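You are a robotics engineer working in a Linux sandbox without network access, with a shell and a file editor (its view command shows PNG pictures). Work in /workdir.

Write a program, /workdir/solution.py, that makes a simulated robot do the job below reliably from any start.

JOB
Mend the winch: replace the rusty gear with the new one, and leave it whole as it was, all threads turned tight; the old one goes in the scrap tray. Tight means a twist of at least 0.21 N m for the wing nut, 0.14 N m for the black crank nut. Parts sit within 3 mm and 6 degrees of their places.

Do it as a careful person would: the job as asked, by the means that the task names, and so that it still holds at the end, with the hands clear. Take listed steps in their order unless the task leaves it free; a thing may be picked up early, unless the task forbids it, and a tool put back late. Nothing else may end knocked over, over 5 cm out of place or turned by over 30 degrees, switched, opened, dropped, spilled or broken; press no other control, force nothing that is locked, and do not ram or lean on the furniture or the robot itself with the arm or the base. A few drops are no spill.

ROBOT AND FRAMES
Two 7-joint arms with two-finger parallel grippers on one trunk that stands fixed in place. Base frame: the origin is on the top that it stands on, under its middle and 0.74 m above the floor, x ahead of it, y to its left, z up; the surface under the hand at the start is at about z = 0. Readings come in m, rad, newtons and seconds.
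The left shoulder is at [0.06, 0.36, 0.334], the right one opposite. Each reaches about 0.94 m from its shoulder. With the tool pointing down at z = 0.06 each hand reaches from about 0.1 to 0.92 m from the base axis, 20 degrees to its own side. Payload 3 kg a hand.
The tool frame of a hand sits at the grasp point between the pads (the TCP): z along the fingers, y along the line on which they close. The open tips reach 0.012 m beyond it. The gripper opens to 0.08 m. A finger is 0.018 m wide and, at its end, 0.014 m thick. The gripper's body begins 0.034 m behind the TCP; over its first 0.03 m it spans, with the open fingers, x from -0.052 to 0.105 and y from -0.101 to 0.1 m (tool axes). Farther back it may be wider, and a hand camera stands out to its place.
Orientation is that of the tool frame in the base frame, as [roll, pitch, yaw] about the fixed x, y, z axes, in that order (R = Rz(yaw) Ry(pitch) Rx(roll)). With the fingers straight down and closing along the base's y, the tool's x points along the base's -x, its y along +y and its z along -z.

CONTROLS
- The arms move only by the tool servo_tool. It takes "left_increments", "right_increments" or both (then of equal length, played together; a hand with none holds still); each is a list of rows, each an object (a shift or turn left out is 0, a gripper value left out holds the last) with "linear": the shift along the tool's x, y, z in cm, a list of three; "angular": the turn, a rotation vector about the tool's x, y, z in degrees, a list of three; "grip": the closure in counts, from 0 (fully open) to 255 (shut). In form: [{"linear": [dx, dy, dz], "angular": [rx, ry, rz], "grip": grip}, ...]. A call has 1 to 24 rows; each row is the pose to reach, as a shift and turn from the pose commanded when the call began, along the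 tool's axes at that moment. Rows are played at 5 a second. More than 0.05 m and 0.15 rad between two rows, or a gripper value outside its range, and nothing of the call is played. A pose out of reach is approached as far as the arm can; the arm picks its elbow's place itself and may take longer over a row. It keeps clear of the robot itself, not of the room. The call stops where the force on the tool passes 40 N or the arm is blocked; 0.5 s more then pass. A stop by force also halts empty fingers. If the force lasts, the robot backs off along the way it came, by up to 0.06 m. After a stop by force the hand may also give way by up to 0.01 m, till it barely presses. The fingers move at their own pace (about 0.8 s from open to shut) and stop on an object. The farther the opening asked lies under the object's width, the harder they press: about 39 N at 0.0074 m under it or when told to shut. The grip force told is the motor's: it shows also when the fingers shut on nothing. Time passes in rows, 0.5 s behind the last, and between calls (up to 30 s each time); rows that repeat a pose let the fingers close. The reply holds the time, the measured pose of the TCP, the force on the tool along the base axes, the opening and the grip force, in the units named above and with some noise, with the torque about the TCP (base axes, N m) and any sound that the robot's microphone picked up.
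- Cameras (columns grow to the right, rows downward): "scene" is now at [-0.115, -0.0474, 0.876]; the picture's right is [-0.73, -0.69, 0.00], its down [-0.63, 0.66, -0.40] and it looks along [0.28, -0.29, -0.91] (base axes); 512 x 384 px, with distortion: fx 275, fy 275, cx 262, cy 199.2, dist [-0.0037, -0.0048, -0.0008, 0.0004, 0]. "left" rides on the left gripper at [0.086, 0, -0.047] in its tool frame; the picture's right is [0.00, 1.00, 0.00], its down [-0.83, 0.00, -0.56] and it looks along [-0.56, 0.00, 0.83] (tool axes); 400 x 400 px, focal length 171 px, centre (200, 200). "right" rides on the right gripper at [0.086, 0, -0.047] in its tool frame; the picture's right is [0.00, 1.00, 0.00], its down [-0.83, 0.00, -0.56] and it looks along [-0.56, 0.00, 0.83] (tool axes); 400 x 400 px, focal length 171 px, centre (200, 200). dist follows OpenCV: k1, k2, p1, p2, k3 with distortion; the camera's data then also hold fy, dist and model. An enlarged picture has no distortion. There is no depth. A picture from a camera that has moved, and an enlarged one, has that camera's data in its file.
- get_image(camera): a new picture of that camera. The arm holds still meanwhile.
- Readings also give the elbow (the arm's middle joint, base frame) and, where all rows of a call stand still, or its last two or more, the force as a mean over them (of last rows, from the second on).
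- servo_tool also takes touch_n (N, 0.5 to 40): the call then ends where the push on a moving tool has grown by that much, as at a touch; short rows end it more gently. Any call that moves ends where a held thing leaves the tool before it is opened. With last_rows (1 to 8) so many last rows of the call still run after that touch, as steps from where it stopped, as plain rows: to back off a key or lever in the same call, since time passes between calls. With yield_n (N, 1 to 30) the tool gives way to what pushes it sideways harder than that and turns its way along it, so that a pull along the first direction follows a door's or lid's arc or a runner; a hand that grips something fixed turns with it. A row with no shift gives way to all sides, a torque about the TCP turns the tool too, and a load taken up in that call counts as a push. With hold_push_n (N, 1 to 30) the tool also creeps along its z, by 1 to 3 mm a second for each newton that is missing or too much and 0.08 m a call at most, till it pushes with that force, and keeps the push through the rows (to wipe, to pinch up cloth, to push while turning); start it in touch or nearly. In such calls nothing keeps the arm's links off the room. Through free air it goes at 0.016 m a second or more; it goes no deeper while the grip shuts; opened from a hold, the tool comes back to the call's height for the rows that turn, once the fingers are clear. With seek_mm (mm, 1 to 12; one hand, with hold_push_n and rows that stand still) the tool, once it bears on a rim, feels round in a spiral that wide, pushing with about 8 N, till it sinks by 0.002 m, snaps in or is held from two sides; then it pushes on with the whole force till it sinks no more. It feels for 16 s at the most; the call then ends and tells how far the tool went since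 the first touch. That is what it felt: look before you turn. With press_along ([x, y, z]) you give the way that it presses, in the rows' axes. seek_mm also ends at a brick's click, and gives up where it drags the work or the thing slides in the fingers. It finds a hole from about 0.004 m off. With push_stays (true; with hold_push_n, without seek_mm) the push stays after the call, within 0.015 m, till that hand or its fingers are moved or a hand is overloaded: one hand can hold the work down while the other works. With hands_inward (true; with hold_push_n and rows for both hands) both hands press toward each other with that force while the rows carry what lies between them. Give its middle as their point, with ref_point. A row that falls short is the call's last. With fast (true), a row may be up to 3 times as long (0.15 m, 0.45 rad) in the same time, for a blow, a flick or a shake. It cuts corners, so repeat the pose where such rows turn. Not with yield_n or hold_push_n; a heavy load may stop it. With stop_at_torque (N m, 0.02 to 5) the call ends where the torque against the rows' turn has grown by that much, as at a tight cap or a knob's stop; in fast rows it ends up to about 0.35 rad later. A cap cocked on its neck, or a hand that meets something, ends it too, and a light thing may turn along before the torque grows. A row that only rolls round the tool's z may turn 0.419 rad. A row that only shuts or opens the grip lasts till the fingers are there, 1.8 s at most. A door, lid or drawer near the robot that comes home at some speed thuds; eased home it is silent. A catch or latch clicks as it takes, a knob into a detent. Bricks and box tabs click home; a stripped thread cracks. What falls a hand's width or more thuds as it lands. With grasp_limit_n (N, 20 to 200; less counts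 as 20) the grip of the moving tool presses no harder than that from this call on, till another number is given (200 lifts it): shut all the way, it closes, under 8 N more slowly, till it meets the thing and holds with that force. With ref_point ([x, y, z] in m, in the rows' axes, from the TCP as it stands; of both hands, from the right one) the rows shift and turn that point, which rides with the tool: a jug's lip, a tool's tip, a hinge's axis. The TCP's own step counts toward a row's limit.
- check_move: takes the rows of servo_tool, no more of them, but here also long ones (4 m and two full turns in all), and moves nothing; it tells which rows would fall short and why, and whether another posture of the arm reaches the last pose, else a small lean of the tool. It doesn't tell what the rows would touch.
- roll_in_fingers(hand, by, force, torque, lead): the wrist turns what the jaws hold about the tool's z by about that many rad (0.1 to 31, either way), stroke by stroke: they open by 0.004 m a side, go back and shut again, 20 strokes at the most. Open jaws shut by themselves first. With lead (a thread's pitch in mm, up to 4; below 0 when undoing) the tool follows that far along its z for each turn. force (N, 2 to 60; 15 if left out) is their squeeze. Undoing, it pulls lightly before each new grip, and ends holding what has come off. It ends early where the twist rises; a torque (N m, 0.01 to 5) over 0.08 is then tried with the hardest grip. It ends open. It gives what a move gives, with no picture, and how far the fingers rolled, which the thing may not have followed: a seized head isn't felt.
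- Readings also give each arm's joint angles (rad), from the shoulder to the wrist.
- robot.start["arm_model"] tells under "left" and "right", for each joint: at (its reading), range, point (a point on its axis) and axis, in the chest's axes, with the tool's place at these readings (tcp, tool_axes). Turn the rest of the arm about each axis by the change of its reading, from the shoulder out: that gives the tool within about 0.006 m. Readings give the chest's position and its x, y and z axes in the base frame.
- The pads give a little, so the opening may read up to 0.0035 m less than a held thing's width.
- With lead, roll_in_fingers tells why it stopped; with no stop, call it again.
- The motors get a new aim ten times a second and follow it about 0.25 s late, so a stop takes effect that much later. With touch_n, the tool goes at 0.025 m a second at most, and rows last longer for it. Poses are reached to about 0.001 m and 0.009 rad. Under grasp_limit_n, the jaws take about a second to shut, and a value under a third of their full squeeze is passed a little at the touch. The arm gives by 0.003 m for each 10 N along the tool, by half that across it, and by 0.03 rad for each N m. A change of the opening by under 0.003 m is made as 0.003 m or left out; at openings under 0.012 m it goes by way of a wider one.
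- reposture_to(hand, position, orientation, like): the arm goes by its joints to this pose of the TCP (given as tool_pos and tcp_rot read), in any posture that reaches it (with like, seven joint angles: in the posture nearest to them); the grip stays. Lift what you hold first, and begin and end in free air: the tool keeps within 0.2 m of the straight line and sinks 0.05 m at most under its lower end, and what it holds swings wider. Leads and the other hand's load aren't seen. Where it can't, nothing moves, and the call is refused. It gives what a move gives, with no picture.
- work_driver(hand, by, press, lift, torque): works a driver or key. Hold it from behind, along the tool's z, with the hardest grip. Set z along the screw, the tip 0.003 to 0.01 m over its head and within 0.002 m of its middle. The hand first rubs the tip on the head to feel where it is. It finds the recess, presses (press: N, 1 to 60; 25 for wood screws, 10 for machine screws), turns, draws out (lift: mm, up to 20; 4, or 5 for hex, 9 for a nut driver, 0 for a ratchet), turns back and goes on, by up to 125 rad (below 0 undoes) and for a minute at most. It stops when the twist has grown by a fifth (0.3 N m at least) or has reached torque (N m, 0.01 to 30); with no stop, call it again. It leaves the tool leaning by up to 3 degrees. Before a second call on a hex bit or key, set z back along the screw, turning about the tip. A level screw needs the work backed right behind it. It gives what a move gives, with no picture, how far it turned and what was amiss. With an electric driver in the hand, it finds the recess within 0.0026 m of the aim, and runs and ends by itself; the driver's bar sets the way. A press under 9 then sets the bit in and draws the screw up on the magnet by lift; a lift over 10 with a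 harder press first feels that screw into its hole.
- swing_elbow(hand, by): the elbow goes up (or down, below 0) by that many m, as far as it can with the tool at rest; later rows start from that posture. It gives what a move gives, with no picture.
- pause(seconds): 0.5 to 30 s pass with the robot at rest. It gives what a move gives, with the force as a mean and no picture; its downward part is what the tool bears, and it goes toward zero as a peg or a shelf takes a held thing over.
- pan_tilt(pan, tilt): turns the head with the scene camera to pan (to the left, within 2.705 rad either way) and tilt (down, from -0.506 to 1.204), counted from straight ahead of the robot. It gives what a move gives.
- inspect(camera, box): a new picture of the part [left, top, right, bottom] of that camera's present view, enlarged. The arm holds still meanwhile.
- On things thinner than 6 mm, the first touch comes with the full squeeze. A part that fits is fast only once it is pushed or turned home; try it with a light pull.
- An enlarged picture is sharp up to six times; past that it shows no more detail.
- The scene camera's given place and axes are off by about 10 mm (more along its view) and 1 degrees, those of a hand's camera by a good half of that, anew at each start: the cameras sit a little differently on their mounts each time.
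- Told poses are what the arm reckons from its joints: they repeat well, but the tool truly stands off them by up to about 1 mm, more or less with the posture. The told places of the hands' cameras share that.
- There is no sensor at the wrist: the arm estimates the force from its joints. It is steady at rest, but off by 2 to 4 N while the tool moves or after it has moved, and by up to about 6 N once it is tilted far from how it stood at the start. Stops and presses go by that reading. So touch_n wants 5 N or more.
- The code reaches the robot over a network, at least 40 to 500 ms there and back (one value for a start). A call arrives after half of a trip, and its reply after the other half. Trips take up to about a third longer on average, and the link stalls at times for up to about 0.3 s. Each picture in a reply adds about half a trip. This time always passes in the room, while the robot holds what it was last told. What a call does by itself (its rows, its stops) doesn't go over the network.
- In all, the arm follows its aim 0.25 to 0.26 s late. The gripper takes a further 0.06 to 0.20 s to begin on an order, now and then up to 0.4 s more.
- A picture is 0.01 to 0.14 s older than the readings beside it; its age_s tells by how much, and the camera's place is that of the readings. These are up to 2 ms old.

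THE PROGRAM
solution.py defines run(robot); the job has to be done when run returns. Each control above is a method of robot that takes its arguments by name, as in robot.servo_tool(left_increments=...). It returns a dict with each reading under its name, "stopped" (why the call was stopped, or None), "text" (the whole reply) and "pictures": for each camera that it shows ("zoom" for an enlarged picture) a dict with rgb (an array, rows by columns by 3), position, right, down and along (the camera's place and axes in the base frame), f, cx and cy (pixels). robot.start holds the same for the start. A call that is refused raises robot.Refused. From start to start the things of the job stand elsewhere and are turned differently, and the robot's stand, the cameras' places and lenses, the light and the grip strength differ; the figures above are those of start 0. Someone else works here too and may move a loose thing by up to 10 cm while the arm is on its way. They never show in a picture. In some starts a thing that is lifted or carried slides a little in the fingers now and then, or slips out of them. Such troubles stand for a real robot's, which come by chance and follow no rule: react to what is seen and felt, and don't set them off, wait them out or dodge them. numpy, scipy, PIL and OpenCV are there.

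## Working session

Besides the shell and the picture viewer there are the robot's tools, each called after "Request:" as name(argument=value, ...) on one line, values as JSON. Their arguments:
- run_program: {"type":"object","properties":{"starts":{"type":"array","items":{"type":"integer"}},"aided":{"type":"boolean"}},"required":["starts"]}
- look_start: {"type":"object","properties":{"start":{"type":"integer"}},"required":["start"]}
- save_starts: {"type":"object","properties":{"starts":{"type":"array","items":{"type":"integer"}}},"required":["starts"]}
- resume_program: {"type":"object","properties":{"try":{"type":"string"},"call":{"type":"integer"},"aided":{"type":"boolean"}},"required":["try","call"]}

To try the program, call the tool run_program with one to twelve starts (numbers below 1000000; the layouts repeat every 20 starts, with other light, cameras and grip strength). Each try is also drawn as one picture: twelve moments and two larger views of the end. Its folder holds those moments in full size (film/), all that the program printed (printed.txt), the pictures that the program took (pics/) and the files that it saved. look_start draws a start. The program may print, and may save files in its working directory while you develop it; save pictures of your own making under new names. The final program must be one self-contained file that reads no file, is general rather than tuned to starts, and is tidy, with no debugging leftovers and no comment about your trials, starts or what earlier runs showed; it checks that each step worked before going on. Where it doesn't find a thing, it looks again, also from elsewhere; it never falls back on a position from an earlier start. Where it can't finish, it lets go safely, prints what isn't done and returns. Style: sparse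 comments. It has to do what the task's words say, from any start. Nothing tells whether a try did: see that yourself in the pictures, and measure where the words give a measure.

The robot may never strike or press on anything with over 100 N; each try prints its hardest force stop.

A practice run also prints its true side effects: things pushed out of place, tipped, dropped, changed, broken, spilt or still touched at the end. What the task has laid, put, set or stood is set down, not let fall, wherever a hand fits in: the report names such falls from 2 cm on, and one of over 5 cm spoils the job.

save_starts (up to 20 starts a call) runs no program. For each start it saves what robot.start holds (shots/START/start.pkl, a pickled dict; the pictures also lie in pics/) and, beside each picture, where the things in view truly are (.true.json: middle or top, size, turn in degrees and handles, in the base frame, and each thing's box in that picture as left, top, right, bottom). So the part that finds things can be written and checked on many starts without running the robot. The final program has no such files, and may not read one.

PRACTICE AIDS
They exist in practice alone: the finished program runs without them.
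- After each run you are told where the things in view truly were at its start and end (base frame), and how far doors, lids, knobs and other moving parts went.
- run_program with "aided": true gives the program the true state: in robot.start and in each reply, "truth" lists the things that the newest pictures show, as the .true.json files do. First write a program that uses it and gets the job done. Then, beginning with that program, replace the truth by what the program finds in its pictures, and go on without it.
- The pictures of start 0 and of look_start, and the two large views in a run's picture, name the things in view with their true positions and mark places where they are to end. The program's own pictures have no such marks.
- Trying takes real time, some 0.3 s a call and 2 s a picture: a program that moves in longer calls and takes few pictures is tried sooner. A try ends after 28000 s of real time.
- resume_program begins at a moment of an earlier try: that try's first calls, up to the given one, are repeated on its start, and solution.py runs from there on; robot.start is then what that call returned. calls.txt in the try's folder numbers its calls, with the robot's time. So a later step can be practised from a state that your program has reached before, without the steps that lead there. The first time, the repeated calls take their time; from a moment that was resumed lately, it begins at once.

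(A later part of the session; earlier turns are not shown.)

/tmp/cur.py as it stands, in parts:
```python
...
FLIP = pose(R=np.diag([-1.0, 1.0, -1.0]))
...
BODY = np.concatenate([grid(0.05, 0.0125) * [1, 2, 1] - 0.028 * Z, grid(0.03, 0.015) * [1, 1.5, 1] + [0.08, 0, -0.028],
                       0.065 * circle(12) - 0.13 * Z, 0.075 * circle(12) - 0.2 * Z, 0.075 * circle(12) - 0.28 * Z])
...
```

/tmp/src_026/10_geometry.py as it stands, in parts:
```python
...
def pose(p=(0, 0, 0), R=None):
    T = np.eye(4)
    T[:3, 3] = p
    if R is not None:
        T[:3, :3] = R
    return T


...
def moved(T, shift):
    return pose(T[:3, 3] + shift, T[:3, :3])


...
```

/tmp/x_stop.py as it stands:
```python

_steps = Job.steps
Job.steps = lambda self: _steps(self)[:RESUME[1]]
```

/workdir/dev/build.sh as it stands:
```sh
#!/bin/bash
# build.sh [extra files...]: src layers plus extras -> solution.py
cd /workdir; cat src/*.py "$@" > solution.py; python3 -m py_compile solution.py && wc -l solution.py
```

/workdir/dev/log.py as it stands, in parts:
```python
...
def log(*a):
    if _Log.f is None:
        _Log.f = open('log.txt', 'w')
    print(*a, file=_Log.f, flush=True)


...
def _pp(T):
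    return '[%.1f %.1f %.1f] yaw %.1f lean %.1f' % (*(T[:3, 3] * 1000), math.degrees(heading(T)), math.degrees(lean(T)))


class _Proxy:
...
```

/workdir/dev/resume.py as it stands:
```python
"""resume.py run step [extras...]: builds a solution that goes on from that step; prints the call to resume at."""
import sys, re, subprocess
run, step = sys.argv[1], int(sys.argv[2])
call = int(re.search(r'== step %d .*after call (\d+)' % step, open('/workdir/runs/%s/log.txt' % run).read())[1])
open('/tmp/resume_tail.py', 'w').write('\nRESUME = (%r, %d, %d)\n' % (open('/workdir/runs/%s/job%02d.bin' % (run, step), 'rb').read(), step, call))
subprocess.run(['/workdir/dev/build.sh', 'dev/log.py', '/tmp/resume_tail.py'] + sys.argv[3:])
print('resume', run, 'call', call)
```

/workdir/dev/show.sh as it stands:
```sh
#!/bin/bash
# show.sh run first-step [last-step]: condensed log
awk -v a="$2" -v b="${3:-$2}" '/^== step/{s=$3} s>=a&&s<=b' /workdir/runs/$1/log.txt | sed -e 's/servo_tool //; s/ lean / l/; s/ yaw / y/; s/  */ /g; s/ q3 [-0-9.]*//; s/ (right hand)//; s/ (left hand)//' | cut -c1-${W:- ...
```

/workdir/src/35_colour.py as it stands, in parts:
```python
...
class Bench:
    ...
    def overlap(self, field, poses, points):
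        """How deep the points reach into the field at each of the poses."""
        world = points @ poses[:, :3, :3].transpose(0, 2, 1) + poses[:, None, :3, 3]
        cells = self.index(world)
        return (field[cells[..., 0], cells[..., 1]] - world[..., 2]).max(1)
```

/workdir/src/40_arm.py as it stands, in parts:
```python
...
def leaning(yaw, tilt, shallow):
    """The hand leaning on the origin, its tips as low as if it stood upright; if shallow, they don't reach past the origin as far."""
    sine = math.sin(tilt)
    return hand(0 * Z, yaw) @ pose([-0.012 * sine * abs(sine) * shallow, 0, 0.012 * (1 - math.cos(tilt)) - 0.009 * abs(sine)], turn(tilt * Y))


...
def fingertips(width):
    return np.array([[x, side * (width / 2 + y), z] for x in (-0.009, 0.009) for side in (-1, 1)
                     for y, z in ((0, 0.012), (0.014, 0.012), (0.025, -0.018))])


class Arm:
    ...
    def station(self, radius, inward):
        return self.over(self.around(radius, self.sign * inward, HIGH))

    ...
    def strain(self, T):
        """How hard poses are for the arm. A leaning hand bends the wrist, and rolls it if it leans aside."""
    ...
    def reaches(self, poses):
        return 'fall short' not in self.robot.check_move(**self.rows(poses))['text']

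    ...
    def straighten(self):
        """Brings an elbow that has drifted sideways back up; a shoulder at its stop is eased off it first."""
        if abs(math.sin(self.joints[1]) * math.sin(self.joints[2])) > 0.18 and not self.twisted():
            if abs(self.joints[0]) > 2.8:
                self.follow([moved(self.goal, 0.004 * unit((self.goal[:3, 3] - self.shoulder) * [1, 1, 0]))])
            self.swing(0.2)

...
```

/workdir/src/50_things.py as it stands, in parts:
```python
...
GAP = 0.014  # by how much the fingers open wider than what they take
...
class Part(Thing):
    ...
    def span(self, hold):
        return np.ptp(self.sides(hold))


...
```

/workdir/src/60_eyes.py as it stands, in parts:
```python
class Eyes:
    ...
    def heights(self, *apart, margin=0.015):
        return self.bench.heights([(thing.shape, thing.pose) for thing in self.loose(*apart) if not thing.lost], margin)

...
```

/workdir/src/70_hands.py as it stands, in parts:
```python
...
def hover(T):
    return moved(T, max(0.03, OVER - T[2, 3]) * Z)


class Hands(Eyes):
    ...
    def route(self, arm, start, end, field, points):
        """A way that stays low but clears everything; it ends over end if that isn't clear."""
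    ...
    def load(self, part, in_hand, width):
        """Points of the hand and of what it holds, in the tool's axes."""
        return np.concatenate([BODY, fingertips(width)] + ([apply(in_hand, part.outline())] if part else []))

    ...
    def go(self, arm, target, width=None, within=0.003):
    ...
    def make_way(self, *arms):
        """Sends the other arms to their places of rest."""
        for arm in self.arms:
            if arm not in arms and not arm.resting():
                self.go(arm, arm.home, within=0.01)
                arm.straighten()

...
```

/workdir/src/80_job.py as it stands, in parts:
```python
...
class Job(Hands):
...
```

```bash
cd /workdir && cat dev/st.py; cat /tmp/f.py; cat /tmp/ed.py; python3 dev/resume.py 049_start238 10 /tmp/x_stop.py
```

```text
import glob,json,sys,os,pickle,zlib,io
for _f in sorted(glob.glob('/workdir/src/*.py')):
    exec(compile(open(_f).read(),_f,'exec'),globals())
np.set_printoptions(precision=4,suppress=True,linewidth=200)
class _U(pickle.Unpickler):
    def persistent_load(self,n): return globals()[n]
def state(run,n):
    return _U(io.BytesIO(zlib.decompress(open('/workdir/runs/%s/job%02d.bin'%(run,n),'rb').read()))).load()
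def loadpic(f):
    f=f.replace('.png','').replace('.json','')
    if not f.startswith('/'): f='/workdir/runs/'+f
    p=json.load(open(f+'.json')); p={k:(np.array(v) if isinstance(v,list) else v) for k,v in p.items()}
    p['rgb']=cv2.imread(f+'.png')[:,:,::-1].copy(); p['name']=f
    return p
def sheet(ims,cols,out='/tmp/m.png'):
    h=max(i.shape[0] for i in ims); w=max(i.shape[1] for i in ims)
    M=np.zeros((h*((len(ims)+cols-1)//cols),w*cols,3),np.uint8)
    for k,i in enumerate(ims): M[(k//cols)*h:(k//cols)*h+i.shape[0],(k%cols)*w:(k%cols)*w+i.shape[1]]=i
    cv2.imwrite(out,M[:,:,::-1])
def draw(v,items,sc=2,col=(0,255,0)):
    im=cv2.resize(v.rgb,None,fx=sc,fy=sc,interpolation=cv2.INTER_CUBIC)
    im=(255*(im/255.)**0.7).astype(np.uint8)
    for k,(s,T) in enumerate(items):
        _,uv,n=v.visible(s,T,[o for j,o in enumerate(items) if j!=k])
        for u in uv: cv2.circle(im,(int((u[0]*sc-.5)*16),int((u[1]*sc-.5)*16)),16,col,-1,cv2.LINE_AA,4)
    return im
def pp(T): return '[%.1f %.1f %.1f] yaw %.1f lean %.1f' % (*(T[:3, 3] * 1000), math.degrees(heading(T)), math.degrees(lean(T)))
import re
def pictures(run):
    """call number -> (file, side, width, step)"""
    files=sorted((f for f in glob.glob('/workdir/runs/%s/pics/*.png'%run) if not os.path.basename(f).startswith('000')),key=lambda f:int(os.path.basename(f).split('_')[0]))
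    out={}; at={}; w={'left':.08,'right':.08}; step=0; calls=[]
    for l in open('/workdir/runs/%s/log.txt'%run):
        if l.startswith('== step'): step=int(l.split()[2])
        m=re.match(r'  #(\d+) (\w+) (\w+)=(\w+)',l)
        if not m: continue
        if m[2]=='servo_tool':
            x=re.search(r' w ([-\d.]+)',l)
            if x: w[m[3].strip('_')]=float(x[1])/1000
            x=re.search(r' t\d+ \[(.*?)\]',l)
            if x: at[m[3].strip('_')]=np.array(x[1].split(),float)/1000
        if m[2] in('inspect','get_image'): calls.append((int(m[1]),m[4],w.get(m[4]),step,at.get(m[4])))
    for f,c in zip(files[len(files)-len(calls):],calls): out[c[0]]=(f,)+c[1:]
    return out
def last_state(run):
    return state(run,int(sorted(glob.glob('/workdir/runs/%s/job*.bin'%run))[-1][-6:-4]))
def getview(run,call,job=None):
    f,side,w,step,at=pictures(run)[call]; job=job or last_state(run)
    return View(loadpic(f),[a for a in job.arms if a.side==side][0].mount,w,at)
Shape.roughness=0.00025
def rectify(v,T,a,b,px=0.0001,grid=0.005):
    xs=np.arange(a[0],a[1],px); ys=np.arange(b[0],b[1],px)
    P=np.stack(np.broadcast_arrays(xs[None],ys[:,None],0*xs[None]),-1)
    im=sample(v.rgb,v.project(apply(T,P))); im=(255*(im/255.)**0.6).astype(np.uint8); o=im.copy()
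    for k in range(-100,100):
        x=int((k*grid-a[0])/px); y=int((k*grid-b[0])/px)
        cv2.line(o,(x,0),(x,len(ys)),(0,255,0) if k else (255,0,0),1); cv2.line(o,(0,y),(len(xs),y),(0,255,0) if k else (255,0,0),1)
    im=cv2.addWeighted(im,0.75,o,0.25,0)
    for k in range(-100,100,2):
        x=int((k*grid-a[0])/px); y=int((k*grid-b[0])/px)
        cv2.putText(im,'%g'%round(k*grid*1000),(x,12),0,0.4,(255,255,0)); cv2.putText(im,'%g'%round(k*grid*1000),(0,y),0,0.4,(255,255,0))
    return im
def fieldmap(f,marks=(),box=(-.05,.75,-.5,.5),sc=4):
    im=cv2.applyColorMap(((f+.005)/.15*255).clip(0,255).astype(np.uint8),cv2.COLORMAP_TURBO)[:,:,::-1]
    im=cv2.resize(im,None,fx=sc,fy=sc,interpolation=cv2.INTER_NEAREST)
    def px(p): return int(((p[1]+1)/.005+.5)*sc),int(((p[0]+.15)/.005+.5)*sc)
    for p in marks: cv2.circle(im,px(p),2,(255,255,255),-1)
    (a,b),(c,d)=px((box[0],box[2])),px((box[1],box[3]))
    return im[b:d,a:c][::-1,::-1].copy()
import sys; sys.path.insert(0,'/workdir/dev')
from st import *
import time
run='049_start233'
job=state(run,5); c=job.crank; job.winch.give_up(c); c.lost=True
ims=[]
for k in (132,143):
    v=getview(run,k,job)
    print(k,[p.round(3) for p in job.patches(v,c)])
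    m=colours(v); im=v.rgb.copy(); im[m['steel']]=(0,255,0); im[m['black']]=(255,0,255); ims.append(cv2.resize(im,(500,500)))
    t=time.time(); q,T=job.identify([v],c,np.array([.273,.148,.019]),c.falls,(0,0.009,0.058)); print(q,T is not None and pp(T),time.time()-t)
    if T is not None: ims.append(cv2.resize(draw(v,[(c.shape,T)]),(500,500)))
sheet(ims,len(ims))
def sub(p, old, new, count=1):
    s=open(p).read()
    assert s.count(old)>=1, (p, old)
    open(p,'w').write(s.replace(old,new,count))
def between(p, a, b, new):
    s=open(p).read(); i=s.index(a); j=s.index(b,i)
    open(p,'w').write(s[:i]+new+s[j:])
2048 solution.py
resume 049_start238 call 395
```

Request:
resume_program(try="049_start238", call=395, aided=true)

```text
start 238: the program ran to its end; ended at 808 s after 141 calls; force stops 0; side effects: none; picture: runs/055_start238/film.png
truly, at the start (base frame, m): winch frame middle [0.121, -0.142, 0.055], turned -10.0 degrees; new gear middle [0.236, -0.359, 0.044], turned 143.0 degrees; winch cover plate middle [0.121, -0.142, 0.06], turned -10.0 degrees; winch crank middle [0.156, -0.113, 0.106], turned -10.0 degrees; black crank nut middle [0.15, -0.147, 0.108], turned -10.0 degrees; leaflet middle [0.413, -0.246, 0.133], turned -95.0 degrees; oil can middle [0.48, 0.13, 0.093], turned -75.0 degrees; wire brush middle [0.47, -0.77, 0.02], turned -98.0 degrees
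truly, at the end (base frame, m): winch frame middle [0.243, 0.09, 0.055], turned 46.0 degrees; new gear middle [0.236, -0.359, 0.044], turned 143.0 degrees; winch cover plate middle [0.25, -0.739, 0.006], turned -30.0 degrees; winch crank middle [0.27, -0.046, 0.024], turned 0.0 degrees; wing nut middle [0.349, -0.679, 0.01], turned 0.0 degrees; wing nut middle [0.369, 0.18, 0.01], turned 0.0 degrees; black crank nut middle [0.21, -0.081, 0.008], turned -30.0 degrees; rusty gear middle [0.199, -0.566, 0.048], turned -143.0 degrees; winch scrap top [0.181, -0.545, 0.004], turned -83.0 degrees; scrap tray middle [0.181, -0.545, 0.018], turned -83.0 degrees; wire brush middle [0.47, -0.77, 0.02], turned -98.0 degrees; oil can middle [0.48, 0.13, 0.093], turned -75.0 degrees
Stopped: there is no way to put the new gear aside. Not done: fit the new gear.
steps 10
```

```bash
cd /workdir && W=150 dev/show.sh 054_start228 10 | grep -E '>|plan|check|!!' | head -50
```

```text
 > choose new gear 
 #313 check_move left_=21 left hand would fall short: row 9, 10, 11, 12, 13, 14 (row 9: the arm would meet the other arm; short by 0.097 m and 0.105 r
 #314 check_move left_=21 left hand would fall short: row 9, 10, 11, 12, 13, 14, 15, 16, 17, 18 (row 9: the arm would meet the other arm; short by 0.0
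 #315 check_move left_=21 left hand would fall short: row 9, 10, 11, 12, 13, 14, 15, 16, 17, 18 (row 9: the arm would meet the other arm; short by 0.0
 #316 check_move left_=21 left hand would fall short: row 9, 10, 11, 12, 13, 14, 15, 16, 17 (row 9: the arm would meet the other arm; short by 0.085 m
 #317 check_move left_=21 left hand would fall short: row 9, 10, 11, 12, 13, 14, 15, 16 (row 9: the arm would meet the other arm; short by 0.093 m and
 #318 check_move left_=21 left hand would fall short: row 9, 10, 11, 12, 13, 14 (row 9: the arm would meet the other arm; short by 0.093 m and 0.157 r
 plan None
 > park new gear 
 > choose new gear 
 #319 check_move left_=21 left hand would fall short: row 9, 10, 11, 12, 13, 14 (row 9: the arm would meet the other arm; short by 0.097 m and 0.105 r
 #320 check_move left_=21 left hand would fall short: row 9, 10, 11, 12, 13, 14 (row 9: the arm would meet the other arm; short by 0.097 m and 0.105 r
 #321 check_move left_=21 left hand would fall short: row 9, 10, 11, 12, 13, 14 (row 9: the arm would meet the other arm; short by 0.085 m and 0.209 r
 #322 check_move left_=21 left hand would fall short: row 9, 10, 11, 12, 13, 14, 15 (row 9: the arm would meet the other arm; short by 0.085 m and 0.2
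 #323 check_move left_=21 left hand would fall short: row 9, 10, 11, 12, 13, 14, 15 (row 9: the arm would meet the other arm; short by 0.093 m and 0.1
 #324 check_move left_=21 left hand would fall short: row 9, 10, 11, 12, 13, 14, 15 (row 9: the arm would meet the other arm; short by 0.093 m and 0.1
 #325 check_move right=21 right hand would fall short: row 4, 5, 6, 7, 8, 9, 10, 11, 12, 13, 14, 15, 16, 17, 18, 19, 20, 21 (row 4: joint 2, 4 at its 
 #326 check_move right=21 right hand would fall short: row 4, 5, 6, 7, 8, 9, 10, 11, 12, 13, 14, 15, 16, 17, 18, 19, 20, 21 (row 4: joint 2, 4 at its 
 #327 check_move right=21 right hand would fall short: row 4, 5, 6, 7, 8, 9, 10, 11, 12, 13, 14, 15, 16, 17, 18, 19, 20, 21 (row 4: joint 2, 4 at its 
 #328 check_move right=21 right hand would fall short: row 4, 5, 6, 7, 8, 9, 10, 11, 12, 13, 14, 15, 16, 17, 18, 19, 20, 21 (row 4: joint 2, 4 at its 
 #329 check_move right=21 right hand would fall short: row 4, 5, 6, 7, 8, 9, 10, 11, 12, 13, 14, 15, 16, 17, 18, 19, 20, 21 (row 4: joint 2, 4 at its 
 #330 check_move right=21 right hand would fall short: row 4, 5, 6, 7, 8, 9, 10, 11, 12, 13, 14, 15, 16, 17, 18, 19, 20, 21 (row 4: joint 2, 4 at its 
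 plan None
 > choose new gear 
 #331 check_move left_=21 left hand would fall short: row 9 (row 9: the arm would meet the other arm; short by 0.024 m and 0.035 rad; another posture 
 #332 check_move left_=21 left hand would fall short: row 9 (row 9: the arm would meet the other arm; short by 0.024 m and 0.035 rad; another posture 
 #333 check_move left_=21 left hand would fall short: row 9, 10 (row 9: the arm would meet the other arm; short by 0.035 m and 0.035 rad; another post
 #334 check_move left_=21 left hand would fall short: row 9, 10 (row 9: the arm would meet the other arm; short by 0.035 m and 0.035 rad; another post
 #335 check_move left_=21 left hand would fall short: row 9, 10, 11 (row 9: the arm would meet the other arm; short by 0.073 m and 0.175 rad; another 
 #336 check_move left_=21 left hand would fall short: row 9 (row 9: the arm would meet the other arm; short by 0.036 m and 0.087 rad; another posture 
 #337 check_move left_=21 left hand would fall short: row 9, 10, 11 (row 9: the arm would meet the other arm; short by 0.073 m and 0.175 rad; another 
 #338 check_move left_=21 left hand would fall short: row 9 (row 9: the arm would meet the other arm; short by 0.036 m and 0.087 rad; another posture 
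 #339 check_move left_=21 left hand would fall short: row 9, 10, 11, 12, 13, 14, 15, 16 (row 9: the arm would meet the other arm; short by 0.083 m and
 #340 check_move left_=21 left hand would fall short: row 9, 10, 11, 12, 13, 14, 15, 16 (row 9: the arm would meet the other arm; short by 0.083 m and
 #341 check_move left_=21 left hand would fall short: row 13, 14, 15, 16, 17, 18, 19, 20, 21 (row 13: the arm would meet the robot's body; short by 0.
 #342 check_move left_=21 left hand would fall short: row 13, 14, 15, 16, 17, 18, 19, 20, 21 (row 13: the arm would meet the robot's body; short by 0.
 #343 check_move right=21 right hand would fall short: row 6, 7, 8, 9, 10, 11, 12, 13, 14, 15, 16, 17, 18, 19, 20, 21 (row 6: the arm would meet the r
 #344 check_move right=21 right hand would fall short: row 6, 7, 8, 9, 10, 11, 12, 13, 14, 15, 16, 17, 18, 19, 20, 21 (row 6: the arm would meet the r
 #345 check_move right=21 right hand would fall short: row 8, 9, 10, 11, 12, 13, 14, 15, 16, 17, 18, 19, 20, 21 (row 8: the arm would meet the robot's
 #346 check_move right=21 right hand would fall short: row 8, 9, 10, 11, 12, 13, 14, 15, 16, 17, 18, 19, 20, 21 (row 8: the arm would meet the robot's
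 #347 check_move left_=21 left hand would fall short: row 9, 10, 11, 12, 13, 14 (row 9: the arm would meet the other arm; short by 0.097 m and 0.105 r
 #348 check_move left_=21 left hand would fall short: row 9, 10, 11, 12, 13, 14 (row 9: the arm would meet the other arm; short by 0.097 m and 0.105 r
 #349 check_move left_=21 left hand would fall short: row 9, 10, 11, 12, 13, 14 (row 9: the arm would meet the other arm; short by 0.085 m and 0.209 r
 #350 check_move left_=21 left hand would fall short: row 9, 10, 11, 12, 13, 14, 15 (row 9: the arm would meet the other arm; short by 0.085 m and 0.2
 #351 check_move right=21 right hand would fall short: row 5, 6, 7, 8, 9, 10, 11, 12, 13, 14, 15, 16, 17, 18, 19, 20, 21 (row 5: joint 2, 4 at its end
 #352 check_move left_=21 left hand would fall short: row 9 (row 9: the arm would meet the other arm; short by 0.02 m and 0.07 rad; another posture of
 #353 check_move right=21 right hand would fall short: row 5, 6, 7, 8, 9, 10, 11, 12, 13, 14, 15, 16, 17, 18, 19, 20, 21 (row 5: joint 2, 4 at its end
 #354 check_move left_=21 left hand would fall short: row 9 (row 9: the arm would meet the other arm; short by 0.02 m and 0.07 rad; another posture of
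 #355 check_move right=21 right hand would fall short: row 5, 6, 7, 8, 9, 10, 11, 12, 13, 14, 15, 16, 17, 18, 19, 20, 21 (row 5: joint 2, 4 at its end
 #356 check_move right=21 right hand would fall short: row 5, 6, 7, 8, 9, 10, 11, 12, 13, 14, 15, 16, 17, 18, 19, 20, 21 (row 5: joint 2, 4 at its end
```

```bash
cd /workdir && ls runs | grep -E 'start(8|18|28|38|58|158|178|218|228|238|128|138)$' | tr '\n' ' '; echo; for r in $(ls runs | grep -E 'start(18|38|158|178|218|138|8|28|128)$' | tail -8); do echo $r $(grep -m1 'T new gear' runs/$r/log.txt) $(tail -2 runs/$r/printed.txt | tr '\n' ' ' | cut -c1-120); done; W=260 dev/show.sh 055_start238 10 | grep -E 'check' | sed -E 's/#[0-9]+ //; s/row [0-9, ]+\(/(/; s/short by [0-9.]+ m and [0-9.]+ rad//' | sort | uniq -c | sort -rn | head -20
```

```text
015_start18 017_start18 017_start8 021_start18 030_start138 031_start128 031_start138 034_start158 035_start178 040_start218 043_start218 044_start218 049_start228 049_start238 050_start228 051_start238 052_start228 053_start238 054_start228 055_start238 
030_start138 T new gear [0.236, -0.359, 0.044] y143.0 t0 z0.0 Stopped: too many setbacks. Not done: make room, measure the winch, take the black nut off, take the crank off, take the
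031_start128 T new gear [0.185, -0.333, 0.044] y71.0 t0 z0.0 The winch is mended. steps 17
031_start138 T new gear [0.236, -0.359, 0.044] y143.0 t0 z0.0 Stopped: too many setbacks. Not done: take the cover plate off, scrap the rusty gear, fit the new gear, fit the cover pl
034_start158 T new gear [0.236, -0.359, 0.044] y143.0 t0 z0.0 Stopped: too many setbacks. Not done: scrap the rusty gear, fit the new gear, fit the cover plate, fit the wing nut, fit
035_start178 T new gear [0.236, -0.359, 0.044] y143.0 t0 z0.0 The winch is mended. steps 17
040_start218 T new gear [0.236, -0.359, 0.044] y143.0 t0 z0.0 Stopped: too many setbacks. Not done: take the wing nut off, take the wing nut off, take the cover plate off, scrap the
043_start218 0.49 0.95 0 it found no way there; nothing moved ('ok', 0.55, 0.95) [-0.68 0.03 1.64 2.02 -0.03 1.13 -0.76] [379.6 8
044_start218 ('to', 0.55) [-0.54 0.35 1.6 2.05 -0.38 1.12 -0.51] [379.9 87.5 330.3] yaw 99.4 lean 0.3 ('ok', 0.49, 0.95) [ 0.93
     31  check_move left_=21 left hand would fall short: (row 9: the arm would meet the other arm; ; another posture of the arm reaches the l
     20  check_move right=21 right hand would fall short: (row 5: joint 2, 4 at its end (1 is at the shoulder); short by 0.
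     19  check_move left_=21 left hand would fall short: (row 9: the arm would meet the other arm; ; another posture of the arm reaches t
     10  check_move left_=21 left hand would fall short: (row 9: the arm would meet the other arm; ; another posture of the arm reaches the last pose)
      6  check_move right=21 right hand would fall short: (row 8: the arm would meet the robot's body; short by 0.031 m and 0.052 ra
      4  check_move right=21 right hand would fall short: (row 8: joint 2, 4 at its end (1 is at the shoulder); short by 0.009 m and
      4  check_move right=21 right hand would fall short: (row 7: the arm would meet the robot's body; short by 0.02 m and 0.052 
      4  check_move left_=21 left hand would fall short: (row 9: the arm would meet the other arm; ; another posture of the arm reach
      3  check_move left_=21 left hand would fall short: (row 9: the arm would meet the other arm; ; another posture of the arm reache
      3  check_move left_=21 left hand would fall short: (row 9: the arm would meet the other arm; ; anot
      2  check_move right=21 right hand would fall short: (row 8: joint 2, 4 at its end (1 is at the shoulder); short by 0.019 m and
      2  check_move right=21 right hand would fall short: (row 6: joint 4 at its end (1 is at the shoulder); short by 0.029 m 
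      2  check_move right=21 right hand would fall short: (row 6: joint 2, 4 at its end (1 is at the shoulder); short by 0.035
      2  check_move right=21 right hand would fall short: (row 6: joint 2, 4 at its end (1 is at the shoulder); short by 0.032
      2  check_move right=21 right hand would fall short: (row 6: joint 2, 4 at its end (1 is at the shoulder); short by 0.01 
      2  check_move left_=21 left hand would fall short: (row 9: the arm would meet the other arm; ; another posture of the arm reaches the las
      2  check_move left_=21 left hand would fall short: (row 9: the arm would meet the other arm; ; another posture of the arm reaches
      2  check_move left_=21 left hand would fall short: (row 9: the arm would meet the other arm; ; another posture of the arm r
      2  check_move left_=21 left hand would fall short: (row 9: the arm would meet the other arm; ; another posture of the a
      2  check_move left_=21 left hand would fall short: (row 9: the arm would meet the other arm; ; another post
```

View /workdir/runs/055_start238/film.png

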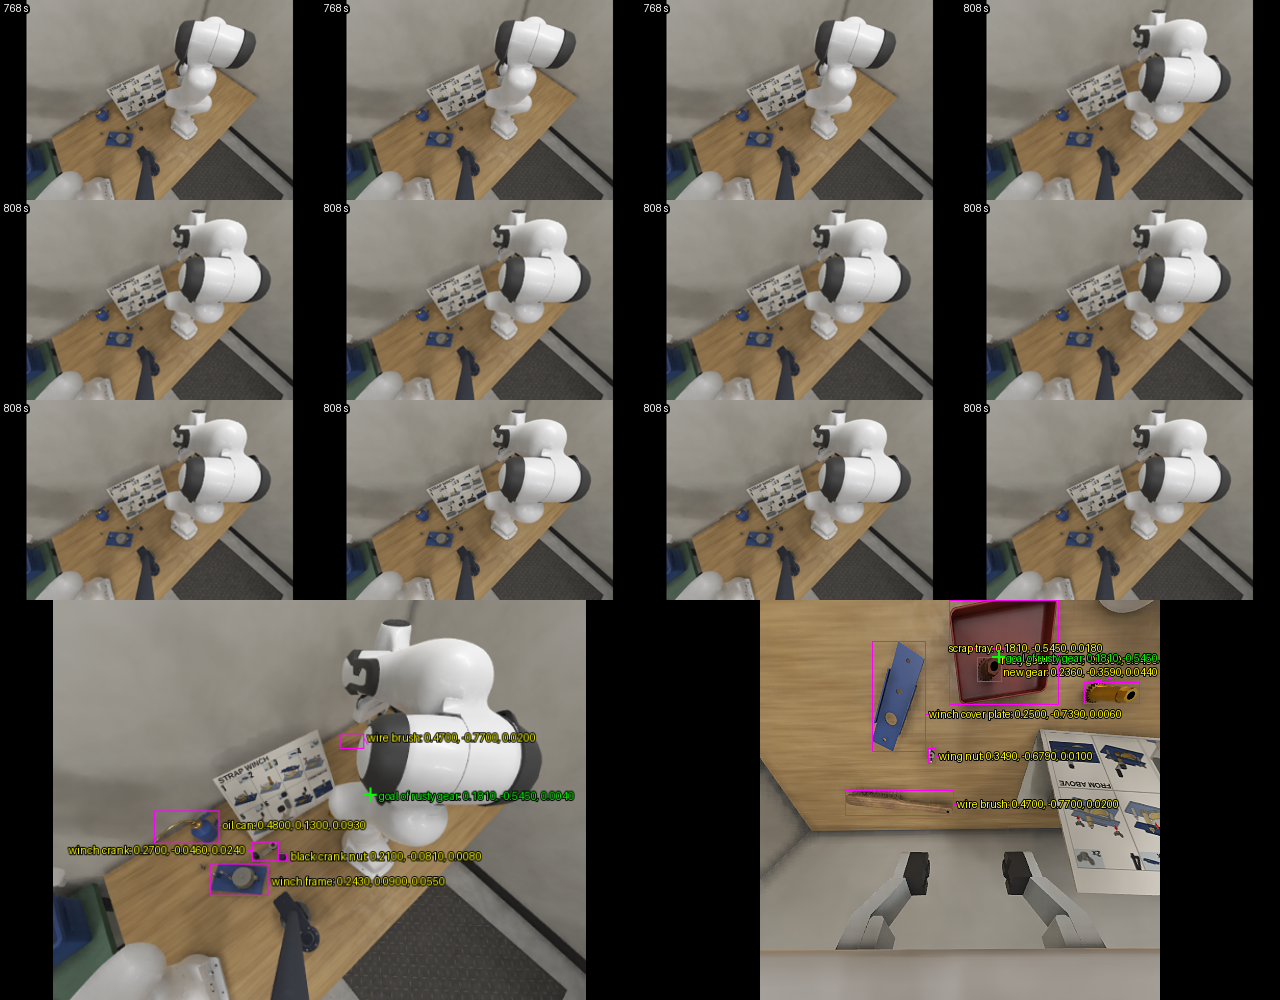

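```bash
cd /workdir && W=190 dev/show.sh 035_start178 10 | grep -v '^ T' | head -24; W=150 dev/show.sh 054_start228 10 | grep -E 'plan \(|grasp|reach' | grep -v 'fall short' | head; grep -m3 'T leaflet\|T new gear' runs/055_start238/log.txt
```

```text
== step 10 put_on new gear after call 364
 > choose new gear 
 #365 check_move right=21 right hand would fall short: row 6, 7, 8, 9, 10, 11, 12, 13, 14, 15, 16, 17, 18, 19, 20, 21 (row 6: joint 4 at its end (1 is at the shoulder); short by 0.029 m 
 #366 check_move right=21 right hand would fall short: row 6, 7, 8, 9, 10, 11, 12, 13, 14, 15, 16, 17, 18, 19, 20, 21 (row 6: joint 4 at its end (1 is at the shoulder); short by 0.029 m 
 #367 check_move right=21 right hand would fall short: row 6, 7, 8, 9, 10, 11, 12, 13, 14, 15, 16, 17, 18, 19, 20, 21 (row 6: joint 4 at its end (1 is at the shoulder); short by 0.027 m 
 #368 check_move right=21 right hand would fall short: row 5, 6, 7, 8, 9, 10, 11, 12, 13, 14, 15, 16, 17, 18, 19, 20, 21 (row 5: joint 4 at its end (1 is at the shoulder); short by 0.011
 #369 check_move right=21 right hand would fall short: row 6, 7, 8, 9, 10, 11, 12, 13, 14, 15, 16, 17, 18, 19, 20, 21 (row 6: joint 4 at its end (1 is at the shoulder); short by 0.027 m 
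 #370 check_move right=21 right hand would fall short: row 5, 6, 7, 8, 9, 10, 11, 12, 13, 14, 15, 16, 17, 18, 19, 20, 21 (row 5: joint 4 at its end (1 is at the shoulder); short by 0.011
 #371 check_move right=21 right hand would fall short: row 6, 7, 8, 9, 10, 11, 12, 13, 14, 15, 16, 17, 18, 19, 20, 21 (row 6: joint 4 at its end (1 is at the shoulder); short by 0.048 m 
 #372 check_move right=21 right hand would fall short: row 6, 7, 8, 9, 10, 11, 12, 13, 14, 15, 16, 17, 18, 19, 20, 21 (row 6: joint 4 at its end (1 is at the shoulder); short by 0.048 m 
 #373 check_move right=21 right hand would fall short: row 5, 6, 7, 8, 9, 10, 11, 12, 13, 14, 15, 16, 17, 18, 19, 20, 21 (row 5: joint 4 at its end (1 is at the shoulder); short by 0.024
 #374 check_move right=21 right hand would fall short: row 5, 6, 7, 8, 9, 10, 11, 12, 13, 14, 15, 16, 17, 18, 19, 20, 21 (row 5: joint 4 at its end (1 is at the shoulder); short by 0.024
 plan None
 > park new gear 
 > choose new gear 
 #375 right=1 t680 [197.7 -564.2 135.0] y-52.9 l18.5 f[ 0. -1. -0.] tq -0.35 w 30.8 q7 0.12 q2 -0.35 ey -0.36
 #376 right=10 t682 [303.9 -611.4 329.9] y-0.9 l0.2 f[-2. 0. -1.] tq -0.14 w 30.8 q7 -0.56 q2 -0.67 ey -0.34
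 #377 check_move left_=21 left hand would fall short: row 9, 10, 11 (row 9: the arm would meet the other arm; short by 0.059 m and 0.035 rad; another posture of the arm reaches the last 
 #378 check_move left_=21 left hand would fall short: row 9, 10, 11 (row 9: the arm would meet the other arm; short by 0.059 m and 0.035 rad; another posture of the arm reaches the last 
 #379 check_move left_=21 left hand would fall short: row 9, 10, 11, 12, 13, 14 (row 9: the arm would meet the robot's body; short by 0.075 m and 0.035 rad; another posture of the arm re
 #380 check_move left_=21 left hand would fall short: row 9, 10, 11 (row 9: the arm would meet the other arm; short by 0.062 m and 0.14 rad; another posture of the arm reaches the last p
 #381 check_move left_=21 left hand would fall short: row 9, 10, 11, 12, 13, 14 (row 9: the arm would meet the robot's body; short by 0.075 m and 0.035 rad; another posture of the arm re
 #382 check_move left_=21 left hand would fall short: row 9, 10, 11 (row 9: the arm would meet the other arm; short by 0.062 m and 0.14 rad; another posture of the arm reaches the last p
 #383 check_move left_=21 left hand would fall short: row 9, 10, 11, 12, 13, 14, 15, 16, 17, 18, 19, 20, 21 (row 9: the arm would meet the other arm; short by 0.066 m and 0.122 rad; anot
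 plan ('left', '[5.3 3.1 87.8] y-150.0 l45.8', '[210.0 -80.0 0.0] yaw 0.0 lean 0.0')
 > grasp left new gear 
 plan ('left', '[0.0 0.0 85.0] y-90.0 l0.0', '[311.9 -236.0 12.0] yaw -35.5 lean 0.0')
 > grasp left new gear 
        T new gear [0.236, -0.359, 0.044] y143.0 t0 z0.0
```

```bash
cd /workdir && W=330 dev/show.sh 035_start178 10 | grep -v '^ T' | sed -E 's/row [0-9, ]+\(/(/' | sed -n 24,44p | cut -c1-210;  W=400 dev/show.sh 055_start238 10 | grep -E 'check_move right' | sed -E 's/row [0-9, ]+\(/(/' | cut -c1-260 | awk 'NR%9==1'
```

```text
 #383 check_move left_=21 left hand would fall short: (row 9: the arm would meet the other arm; short by 0.066 m and 0.122 rad; anot
 #384 check_move left_=21 left hand would fall short: (row 9: the arm would meet the other arm; short by 0.066 m and 0.122 rad; anot
 #385 check_move right=21 right hand would fall short: (row 5: joint 2, 4 at its end (1 is at the shoulder); short by 0.
 #386 check_move right=21 right hand would fall short: (row 5: joint 2, 4 at its end (1 is at the shoulder); short by 0.
 #387 check_move right=21 right hand would fall short: (row 5: joint 2, 4 at its end (1 is at the shoulder); short by 0.
 #388 check_move right=21 right hand would fall short: (row 5: joint 4 at its end (1 is at the shoulder); short by 0.039
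 #389 check_move right=21 right hand would fall short: (row 5: joint 2, 4 at its end (1 is at the shoulder); short by 0.
 #390 check_move right=21 right hand would fall short: (row 5: joint 4 at its end (1 is at the shoulder); short by 0.039
 #391 check_move right=21 right hand would fall short: (row 5: joint 4 at its end (1 is at the shoulder); short by 0.023
 #392 check_move right=21 right hand would fall short: (row 5: joint 4 at its end (1 is at the shoulder); short by 0.023
 #393 check_move left_=21 left hand would fall short: (row 9: the arm would meet the robot's body; short by 0.074 m and 0.244 rad; another posture of the arm reache
 #394 check_move left_=21 left hand would fall short: (row 9: the arm would meet the robot's body; short by 0.074 m and 0.244 rad; another posture of the arm reache
 #395 check_move right=21 right hand would fall short: (row 5: joint 4 at its end (1 is at the shoulder); short by 0.021
 #396 check_move right=21 right hand would fall short: (row 5: joint 4 at its end (1 is at the shoulder); short by 0.021
 plan None
 > choose new gear 
 #397 check_move left_=21 every row is in reach
 plan ('left', '[0.0 0.0 87.9] y-150.0 l31.5', '[250.0 -120.0 0.0] yaw 30.0 lean 0.0')
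 > grasp left new gear 
 #398 left_=24 t690 [273.3 -185.3 141.4] y-117.2 l24.3 f[ 0. -0. -1.] tq -0.13 w 30.9 q7 -1.37 q2 0.38 ey 0.21
 #399 left_=6 t692 [235.2 -359.2 134.2] y-126.0 l31.4 f[ 2. -3. -1.] tq -0.12 w 30.9 q7 -1.14 q2 0.82 ey 0.13
 #396 check_move right=21 right hand would fall short: (row 6: joint 2, 4 at its end (1 is at the shoulder); short by 0.032
 #405 check_move right=21 right hand would fall short: (row 5: joint 2, 4 at its end (1 is at the shoulder); short by 0.
 #433 check_move right=21 right hand would fall short: (row 8: the arm would meet the robot's body; short by 0.031 m and 0.052 ra
 #452 check_move right=21 right hand would fall short: (row 5: joint 2, 4 at its end (1 is at the shoulder); short by 0.
 #498 check_move right=21 right hand would fall short: (row 7: the arm would meet the robot's body; short by 0.02 m and 0.052 
```

```bash
cd /workdir && cat > /tmp/x_probe.py <<'EOF'


def run(robot):
    Job.__init__ = _resumed_init
    job = Job(_Proxy(robot))
    right, left = job.arms
    part = job.new
    job.make_way()
    fields = [job.heights(part, margin=m) for m in (0.015, 0.005, 0)]
    holds = []
    for hold in part.holds(2)[:96]:
        start = part.pose @ hold
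        opening = part.span(hold) + GAP
        cramped, blocked = (max(0, job.bench.overlap(w, start[None], BODY)[0], job.bench.overlap(n, start[None], fingertips(opening))[0]) for w, n in zip(fields, fields[1:]))
        if blocked < 0.003 and left.strain(start) < 0.2:
            holds.append((left.strain(start) + cramped, start))
    holds.sort(key=lambda h: h[0])
    holds = holds[:16]
    for s, T in holds:
        log('HOLD %.3f' % s, _pp(T @ FLIP), T[:3, 2].round(2))
    for bearing in (-0.8, -1.2, -0.4, 0.0):
        job.go(right, right.station(0.35, bearing), within=0.01)
        right.straighten()
        out = ''
        for s, T in holds:
            way = job.route(left, left.goal, hover(T), job.heights(), job.load(None, None, 0.05))
            a = left.reaches([*way[::5], T])
            b = a or left.reaches([*job.route(left, left.goal, moved(T, 0.03 * Z), job.heights(), job.load(None, None, 0.05))[::5], T])
            out += 'Y' if a else 'l' if b else '.'
        log('RES', bearing, right.joints.round(2), out)
EOF
python3 dev/resume.py 049_start238 10 /tmp/x_probe.py
```

```text
2075 solution.py
resume 049_start238 call 395
```

Request:
resume_program(try="049_start238", call=395, aided=true)

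```text
start 238: the program ran to its end; ended at 813 s after 138 calls; force stops 0; side effects: none; picture: runs/056_start238/film.png
truly, at the start (base frame, m): winch frame middle [0.121, -0.142, 0.055], turned -10.0 degrees; new gear middle [0.236, -0.359, 0.044], turned 143.0 degrees; winch cover plate middle [0.121, -0.142, 0.06], turned -10.0 degrees; winch crank middle [0.156, -0.113, 0.106], turned -10.0 degrees; black crank nut middle [0.15, -0.147, 0.108], turned -10.0 degrees; leaflet middle [0.413, -0.246, 0.133], turned -95.0 degrees; oil can middle [0.48, 0.13, 0.093], turned -75.0 degrees; wire brush middle [0.47, -0.77, 0.02], turned -98.0 degrees
truly, at the end (base frame, m): winch frame middle [0.243, 0.09, 0.055], turned 46.0 degrees; new gear middle [0.236, -0.359, 0.044], turned 143.0 degrees; winch cover plate middle [0.25, -0.739, 0.006], turned -30.0 degrees; winch crank middle [0.27, -0.046, 0.024], turned 0.0 degrees; wing nut middle [0.369, 0.18, 0.01], turned 0.0 degrees; black crank nut middle [0.21, -0.081, 0.008], turned -30.0 degrees; rusty gear middle [0.199, -0.566, 0.048], turned -143.0 degrees; winch scrap top [0.181, -0.545, 0.004], turned -83.0 degrees; leaflet middle [0.413, -0.246, 0.133], turned -95.0 degrees; oil can middle [0.48, 0.13, 0.093], turned -75.0 degrees; scrap tray middle [0.181, -0.545, 0.018], turned -83.0 degrees
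```

```bash
cd /workdir && grep -E 'HOLD|RES' runs/056_start238/log.txt
```

```text
HOLD 0.043 [236.5 -357.3 87.3] yaw -2.1 lean 18.9 [-0.32  0.01 -0.95]
HOLD 0.048 [235.5 -351.1 87.8] yaw -92.1 lean 45.8 [-0.03 -0.72 -0.7 ]
HOLD 0.054 [235.3 -354.0 87.9] yaw -92.1 lean 31.5 [-0.02 -0.52 -0.85]
HOLD 0.063 [235.9 -356.2 87.3] yaw -122.1 lean 18.9 [-0.17 -0.27 -0.95]
HOLD 0.076 [235.3 -356.0 87.3] yaw -92.1 lean 18.9 [-0.01 -0.32 -0.95]
HOLD 0.079 [236.3 -357.9 87.3] yaw -32.1 lean 18.9 [-0.27  0.17 -0.95]
HOLD 0.090 [235.2 -357.3 85.0] yaw -152.1 lean 0.0 [ 0. -0. -1.]
HOLD 0.090 [235.2 -357.3 85.0] yaw -122.1 lean 0.0 [ 0. -0. -1.]
HOLD 0.090 [235.2 -357.3 85.0] yaw -62.1 lean 0.0 [ 0. -0. -1.]
HOLD 0.090 [235.2 -357.3 85.0] yaw -32.1 lean 0.0 [ 0. -0. -1.]
HOLD 0.096 [235.2 -357.3 85.0] yaw 147.9 lean 0.0 [ 0. -0. -1.]
HOLD 0.096 [235.2 -357.3 85.0] yaw 177.9 lean 0.0 [ 0. -0. -1.]
HOLD 0.097 [236.3 -356.7 87.3] yaw 27.9 lean 18.9 [-0.29 -0.15 -0.95]
HOLD 0.099 [235.2 -357.3 85.0] yaw -92.1 lean 0.0 [ 0. -0. -1.]
HOLD 0.104 [233.4 -353.9 88.0] yaw 117.9 lean 34.4 [ 0.26 -0.5  -0.83]
HOLD 0.106 [235.2 -357.3 85.0] yaw -2.1 lean 0.0 [ 0. -0. -1.]
RES -0.8 [-0.64 -0.63 -0.14  2.66 -0.1   1.1  -0.7 ] ................
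RES -1.2 [-1.16 -0.62 -0.04  2.67 -0.02  1.1  -0.77] ................
RES -0.4 [-0.68 -0.64  0.26  2.66  0.17  1.11 -0.93] ................
RES 0.0 [-0.34 -0.65  0.31  2.66  0.21  1.12 -0.96] ...Y............
```

```bash
cd /workdir && cat > /tmp/x_probe.py <<'EOF'


def run(robot):
    Job.__init__ = _resumed_init
    job = Job(_Proxy(robot))
    right, left = job.arms
    part = job.new
    job.make_way()
    fields = [job.heights(part, margin=m) for m in (0.005, 0)]
    P = part.pose[:3, 3] + 0.085 * Z
    for bearing in (-0.8, 0.0):
        job.go(right, right.station(0.35, bearing), within=0.01)
        right.straighten()
        log('RES', bearing, right.joints.round(2))
        for yaw in range(-190, -100, 10):
            out = ''
            for tilt in (0.15, 0.25, 0.33, 0.45, 0.6, 0.75):
                T = pose(P) @ leaning(math.radians(yaw), tilt, True)
                b = [job.bench.overlap(f, T[None], BODY)[0] * 1000 for f in fields]
                way = job.route(left, left.goal, hover(T), job.heights(), job.load(None, None, 0.05))
                a = left.reaches([*way[::5], T])
                out += ' %s%4.0f/%4.0f' % ('Y' if a else '.', *b)
            log('RES', yaw, out)
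EOF
python3 dev/resume.py 049_start238 10 /tmp/x_probe.py
```

```text
2068 solution.py
resume 049_start238 call 395
```

Request:
resume_program(try="049_start238", call=395, aided=true)

```text
start 238: the program ran to its end; ended at 799 s after 112 calls; force stops 0; side effects: none; picture: runs/057_start238/film.png
truly, at the start (base frame, m): winch frame middle [0.121, -0.142, 0.055], turned -10.0 degrees; new gear middle [0.236, -0.359, 0.044], turned 143.0 degrees; winch cover plate middle [0.121, -0.142, 0.06], turned -10.0 degrees; winch crank middle [0.156, -0.113, 0.106], turned -10.0 degrees; black crank nut middle [0.15, -0.147, 0.108], turned -10.0 degrees; leaflet middle [0.413, -0.246, 0.133], turned -95.0 degrees; oil can middle [0.48, 0.13, 0.093], turned -75.0 degrees; wire brush middle [0.47, -0.77, 0.02], turned -98.0 degrees
truly, at the end (base frame, m): winch frame middle [0.243, 0.09, 0.055], turned 46.0 degrees; new gear middle [0.236, -0.359, 0.044], turned 143.0 degrees; winch cover plate middle [0.25, -0.739, 0.006], turned -30.0 degrees; winch crank middle [0.27, -0.046, 0.024], turned 0.0 degrees; wing nut middle [0.369, 0.18, 0.01], turned 0.0 degrees; black crank nut middle [0.21, -0.081, 0.008], turned -30.0 degrees; rusty gear middle [0.199, -0.566, 0.048], turned -143.0 degrees; winch scrap top [0.181, -0.545, 0.004], turned -83.0 degrees; leaflet middle [0.413, -0.246, 0.133], turned -95.0 degrees; oil can middle [0.48, 0.13, 0.093], turned -75.0 degrees; scrap tray middle [0.181, -0.545, 0.018], turned -83.0 degrees
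```

```bash
cd /workdir && grep -E 'HOLD|RES' runs/057_start238/log.txt
```

```text
RES -0.8 [-0.64 -0.63 -0.14  2.66 -0.1   1.1  -0.7 ]
RES -190  . -66/ -80 . -90/-104 .-110/-110 .-103/-103 . -63/ -69 . -13/ -20
RES -180  . -52/ -66 . -90/-104 .-110/-110 .-103/-103 . -63/ -69 . -13/ -20
RES -170  . -52/ -66 . -76/ -90 . -75/-110 . -72/-103 . -63/ -67 . -13/ -20
RES -160  . -66/ -80 . -90/-104 .-110/-110 .-103/-103 . -67/ -75 . -20/ -26
RES -150  . -90/-100 .-104/-112 .-110/-110 .-103/-103 . -86/ -93 . -39/ -45
RES -140  . -79/ -93 . -81/ -95 . -96/-110 . -98/-103 . -82/ -92 . -61/ -71
RES -130  . -51/ -65 . -64/ -78 . -68/ -82 . -70/ -84 . -72/ -82 . -51/ -61
RES -120  . -37/ -51 . -39/ -53 . -54/ -68 . -56/ -70 . -64/ -78 . -61/ -71
RES -110  . -23/ -37 . -25/ -39 . -37/ -51 . -42/ -56 . -38/ -52 . -40/ -54
RES 0.0 [-0.15 -0.63  0.14  2.66  0.1   1.1  -0.87]
RES -190  . -66/ -80 . -90/-104 .-110/-110 .-103/-103 . -63/ -69 . -13/ -20
RES -180  . -52/ -66 . -90/-104 .-110/-110 .-103/-103 . -63/ -69 . -13/ -20
RES -170  . -52/ -66 . -76/ -90 . -75/-110 . -72/-103 . -63/ -67 . -13/ -20
RES -160  . -66/ -80 . -90/-104 .-110/-110 .-103/-103 . -67/ -75 . -20/ -26
RES -150  . -90/-100 .-104/-112 .-110/-110 .-103/-103 . -86/ -93 . -39/ -45
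RES -140  . -79/ -93 . -81/ -95 . -96/-110 . -98/-103 . -82/ -92 . -61/ -71
RES -130  . -51/ -65 . -64/ -78 . -68/ -82 . -70/ -84 . -72/ -82 . -51/ -61
RES -120  . -37/ -51 . -39/ -53 . -54/ -68 . -56/ -70 . -64/ -78 . -61/ -71
RES -110  . -23/ -37 . -25/ -39 . -37/ -51 . -42/ -56 . -38/ -52 . -40/ -54
```

```bash
cd /workdir && grep -E 'check_move' runs/057_start238/log.txt | sed -n '31,48p' | cut -c1-200 | sed 's/check_move left_=10 left hand would fall short//'; grep -E 'left_=' runs/049_start238/log.txt | grep servo | tail -3 | cut -c1-200; grep -E '#37[56]|#36[0-4]|#39[89]' runs/035_start178/log.txt | cut -c1-170;  grep -E 'left_=' runs/035_start178/log.txt | grep servo | awk -F'[# ]+' '$2<398' | tail -2 | cut -c1-200
```

```text
  #429 : row 8, 9, 10 (row 8: the arm would meet the other arm; short by 0.007 m and 0.017 rad; no clear posture reaches the last pose from h
  #430 : row 8, 9, 10 (row 8: the arm would meet the other arm; short by 0.02 m and 0.035 rad; no clear posture reaches the last pose from he
  #431 : row 8, 9, 10 (row 8: the arm would meet the other arm; short by 0.031 m and 0.035 rad; no clear posture reaches the last pose from h
  #432 : row 8, 9, 10 (row 8: the arm would meet the other arm; short by 0.058 m and 0.087 rad; no clear posture reaches the last pose from h
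  #433 : row 8, 9, 10 (row 8: the arm would meet the other arm; short by 0.097 m and 0.14 rad; no clear posture reaches the last pose from he
  #434 : row 7, 8, 9, 10 (row 7: the arm would meet the other arm; short by 0.029 m and 0.052 rad; no clear posture reaches the last pose fro
  #435 : row 8, 9, 10 (row 8: the arm would meet the other arm; short by 0.009 m and 0.017 rad; no clear posture reaches the last pose from h
  #436 : row 8, 9, 10 (row 8: the arm would meet the other arm; short by 0.025 m and 0.035 rad; no clear posture reaches the last pose from h
  #437 : row 8, 9, 10 (row 8: the arm would meet the other arm; short by 0.038 m and 0.035 rad; no clear posture reaches the last pose from h
  #438 : row 8, 9, 10 (row 8: the arm would meet the other arm; short by 0.056 m and 0.07 rad; no clear posture reaches the last pose from he
  #439 : row 8, 9, 10 (row 8: the arm would meet the other arm; short by 0.078 m and 0.105 rad; no clear posture reaches the last pose from h
  #440 : row 7, 8, 9, 10 (row 7: the arm would meet the other arm; short by 0.009 m and 0.017 rad; no clear posture reaches the last pose fro
  #441 : row 8, 9, 10 (row 8: the arm would meet the other arm; short by 0.01 m and 0.0 rad; no clear posture reaches the last pose from here
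  #442 : row 8, 9, 10 (row 8: the arm would meet the other arm; short by 0.027 m and 0.017 rad; no clear posture reaches the last pose from h
  #443 : row 8, 9, 10 (row 8: the arm would meet the other arm; short by 0.04 m and 0.035 rad; no clear posture reaches the last pose from he
  #444 : row 8, 9, 10 (row 8: the arm would meet the other arm; short by 0.06 m and 0.052 rad; no clear posture reaches the last pose from he
  #445 : row 8, 9, 10 (row 8: the arm would meet the other arm; short by 0.083 m and 0.087 rad; no clear posture reaches the last pose from h
  #446 : row 7, 8, 9, 10 (row 7: the arm would meet the other arm; short by 0.004 m and 0.0 rad; no clear posture reaches the last pose from 
  #62 servo_tool left_=5 t123 [379.6 347.7 220.6] yaw -58.9 lean 7.3 f[-1.  0. -1.] tq -0.14 w 59.8 q3 0.09 q7 -1.20 q2 -0.58 ey 0.34
  #63 servo_tool left_=5 t125 [405.1 412.5 329.9] yaw -36.3 lean 0.1 f[-1.  1. -0.] tq -0.18 w 59.8 q3 0.15 q7 -0.87 q2 -0.63 ey 0.31
  #452 servo_tool left_=1 t787 [405.1 412.2 330.3] yaw -36.4 lean 0.1 f[-1. -2. -1.] tq 0.09 w 74.0 q3 0.14 q7 -0.86 q2 -0.63 ey 0.31
  #360 servo_tool right=11 touch=6 t675 [198.3 -564.3 91.2] yaw -52.6 lean 18.7 f[-0. -0. -0.] tq -0.01 w 16.8 q3 -0.45 q7 0.05 q2 -0.15 ey -0.40 STOP row 11 (right hand)
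  #361 servo_tool right=1 t676 [198.0 -564.7 91.2] yaw -53.0 lean 18.6 f[-0. -1. -1.] tq -0.19 w 30.8 q3 -0.45 q7 0.06 q2 -0.15 ey -0.40
  #362 servo_tool right=1 t677 [198.0 -564.5 121.3] yaw -53.0 lean 18.5 f[ 0.  0. -1.] tq -0.28 w 30.8 q3 -0.43 q7 0.10 q2 -0.29 ey -0.38
  #364 inspect camer=right box=[139, 180, 265, 306]
  #375 servo_tool right=1 t680 [197.7 -564.2 135.0] yaw -52.9 lean 18.5 f[ 0. -1. -0.] tq -0.35 w 30.8 q3 -0.42 q7 0.12 q2 -0.35 ey -0.36
  #376 servo_tool right=10 t682 [303.9 -611.4 329.9] yaw -0.9 lean 0.2 f[-2.  0. -1.] tq -0.14 w 30.8 q3 -0.39 q7 -0.56 q2 -0.67 ey -0.34
  #398 servo_tool left_=24 t690 [273.3 -185.3 141.4] yaw -117.2 lean 24.3 f[ 0. -0. -1.] tq -0.13 w 30.9 q3 0.50 q7 -1.37 q2 0.38 ey 0.21
  #399 servo_tool left_=6 t692 [235.2 -359.2 134.2] yaw -126.0 lean 31.4 f[ 2. -3. -1.] tq -0.12 w 30.9 q3 0.60 q7 -1.14 q2 0.82 ey 0.13
  #56 servo_tool left_=5 t113 [388.6 335.6 205.1] yaw -63.5 lean 7.1 f[ 0. -1. -0.] tq -0.23 w 60.0 q3 0.17 q7 -1.30 q2 -0.50 ey 0.34
  #57 servo_tool left_=5 t114 [405.2 412.9 329.6] yaw -36.1 lean 0.2 f[ 2. -1. -0.] tq -0.07 w 60.0 q3 0.21 q7 -0.91 q2 -0.64 ey 0.30
```

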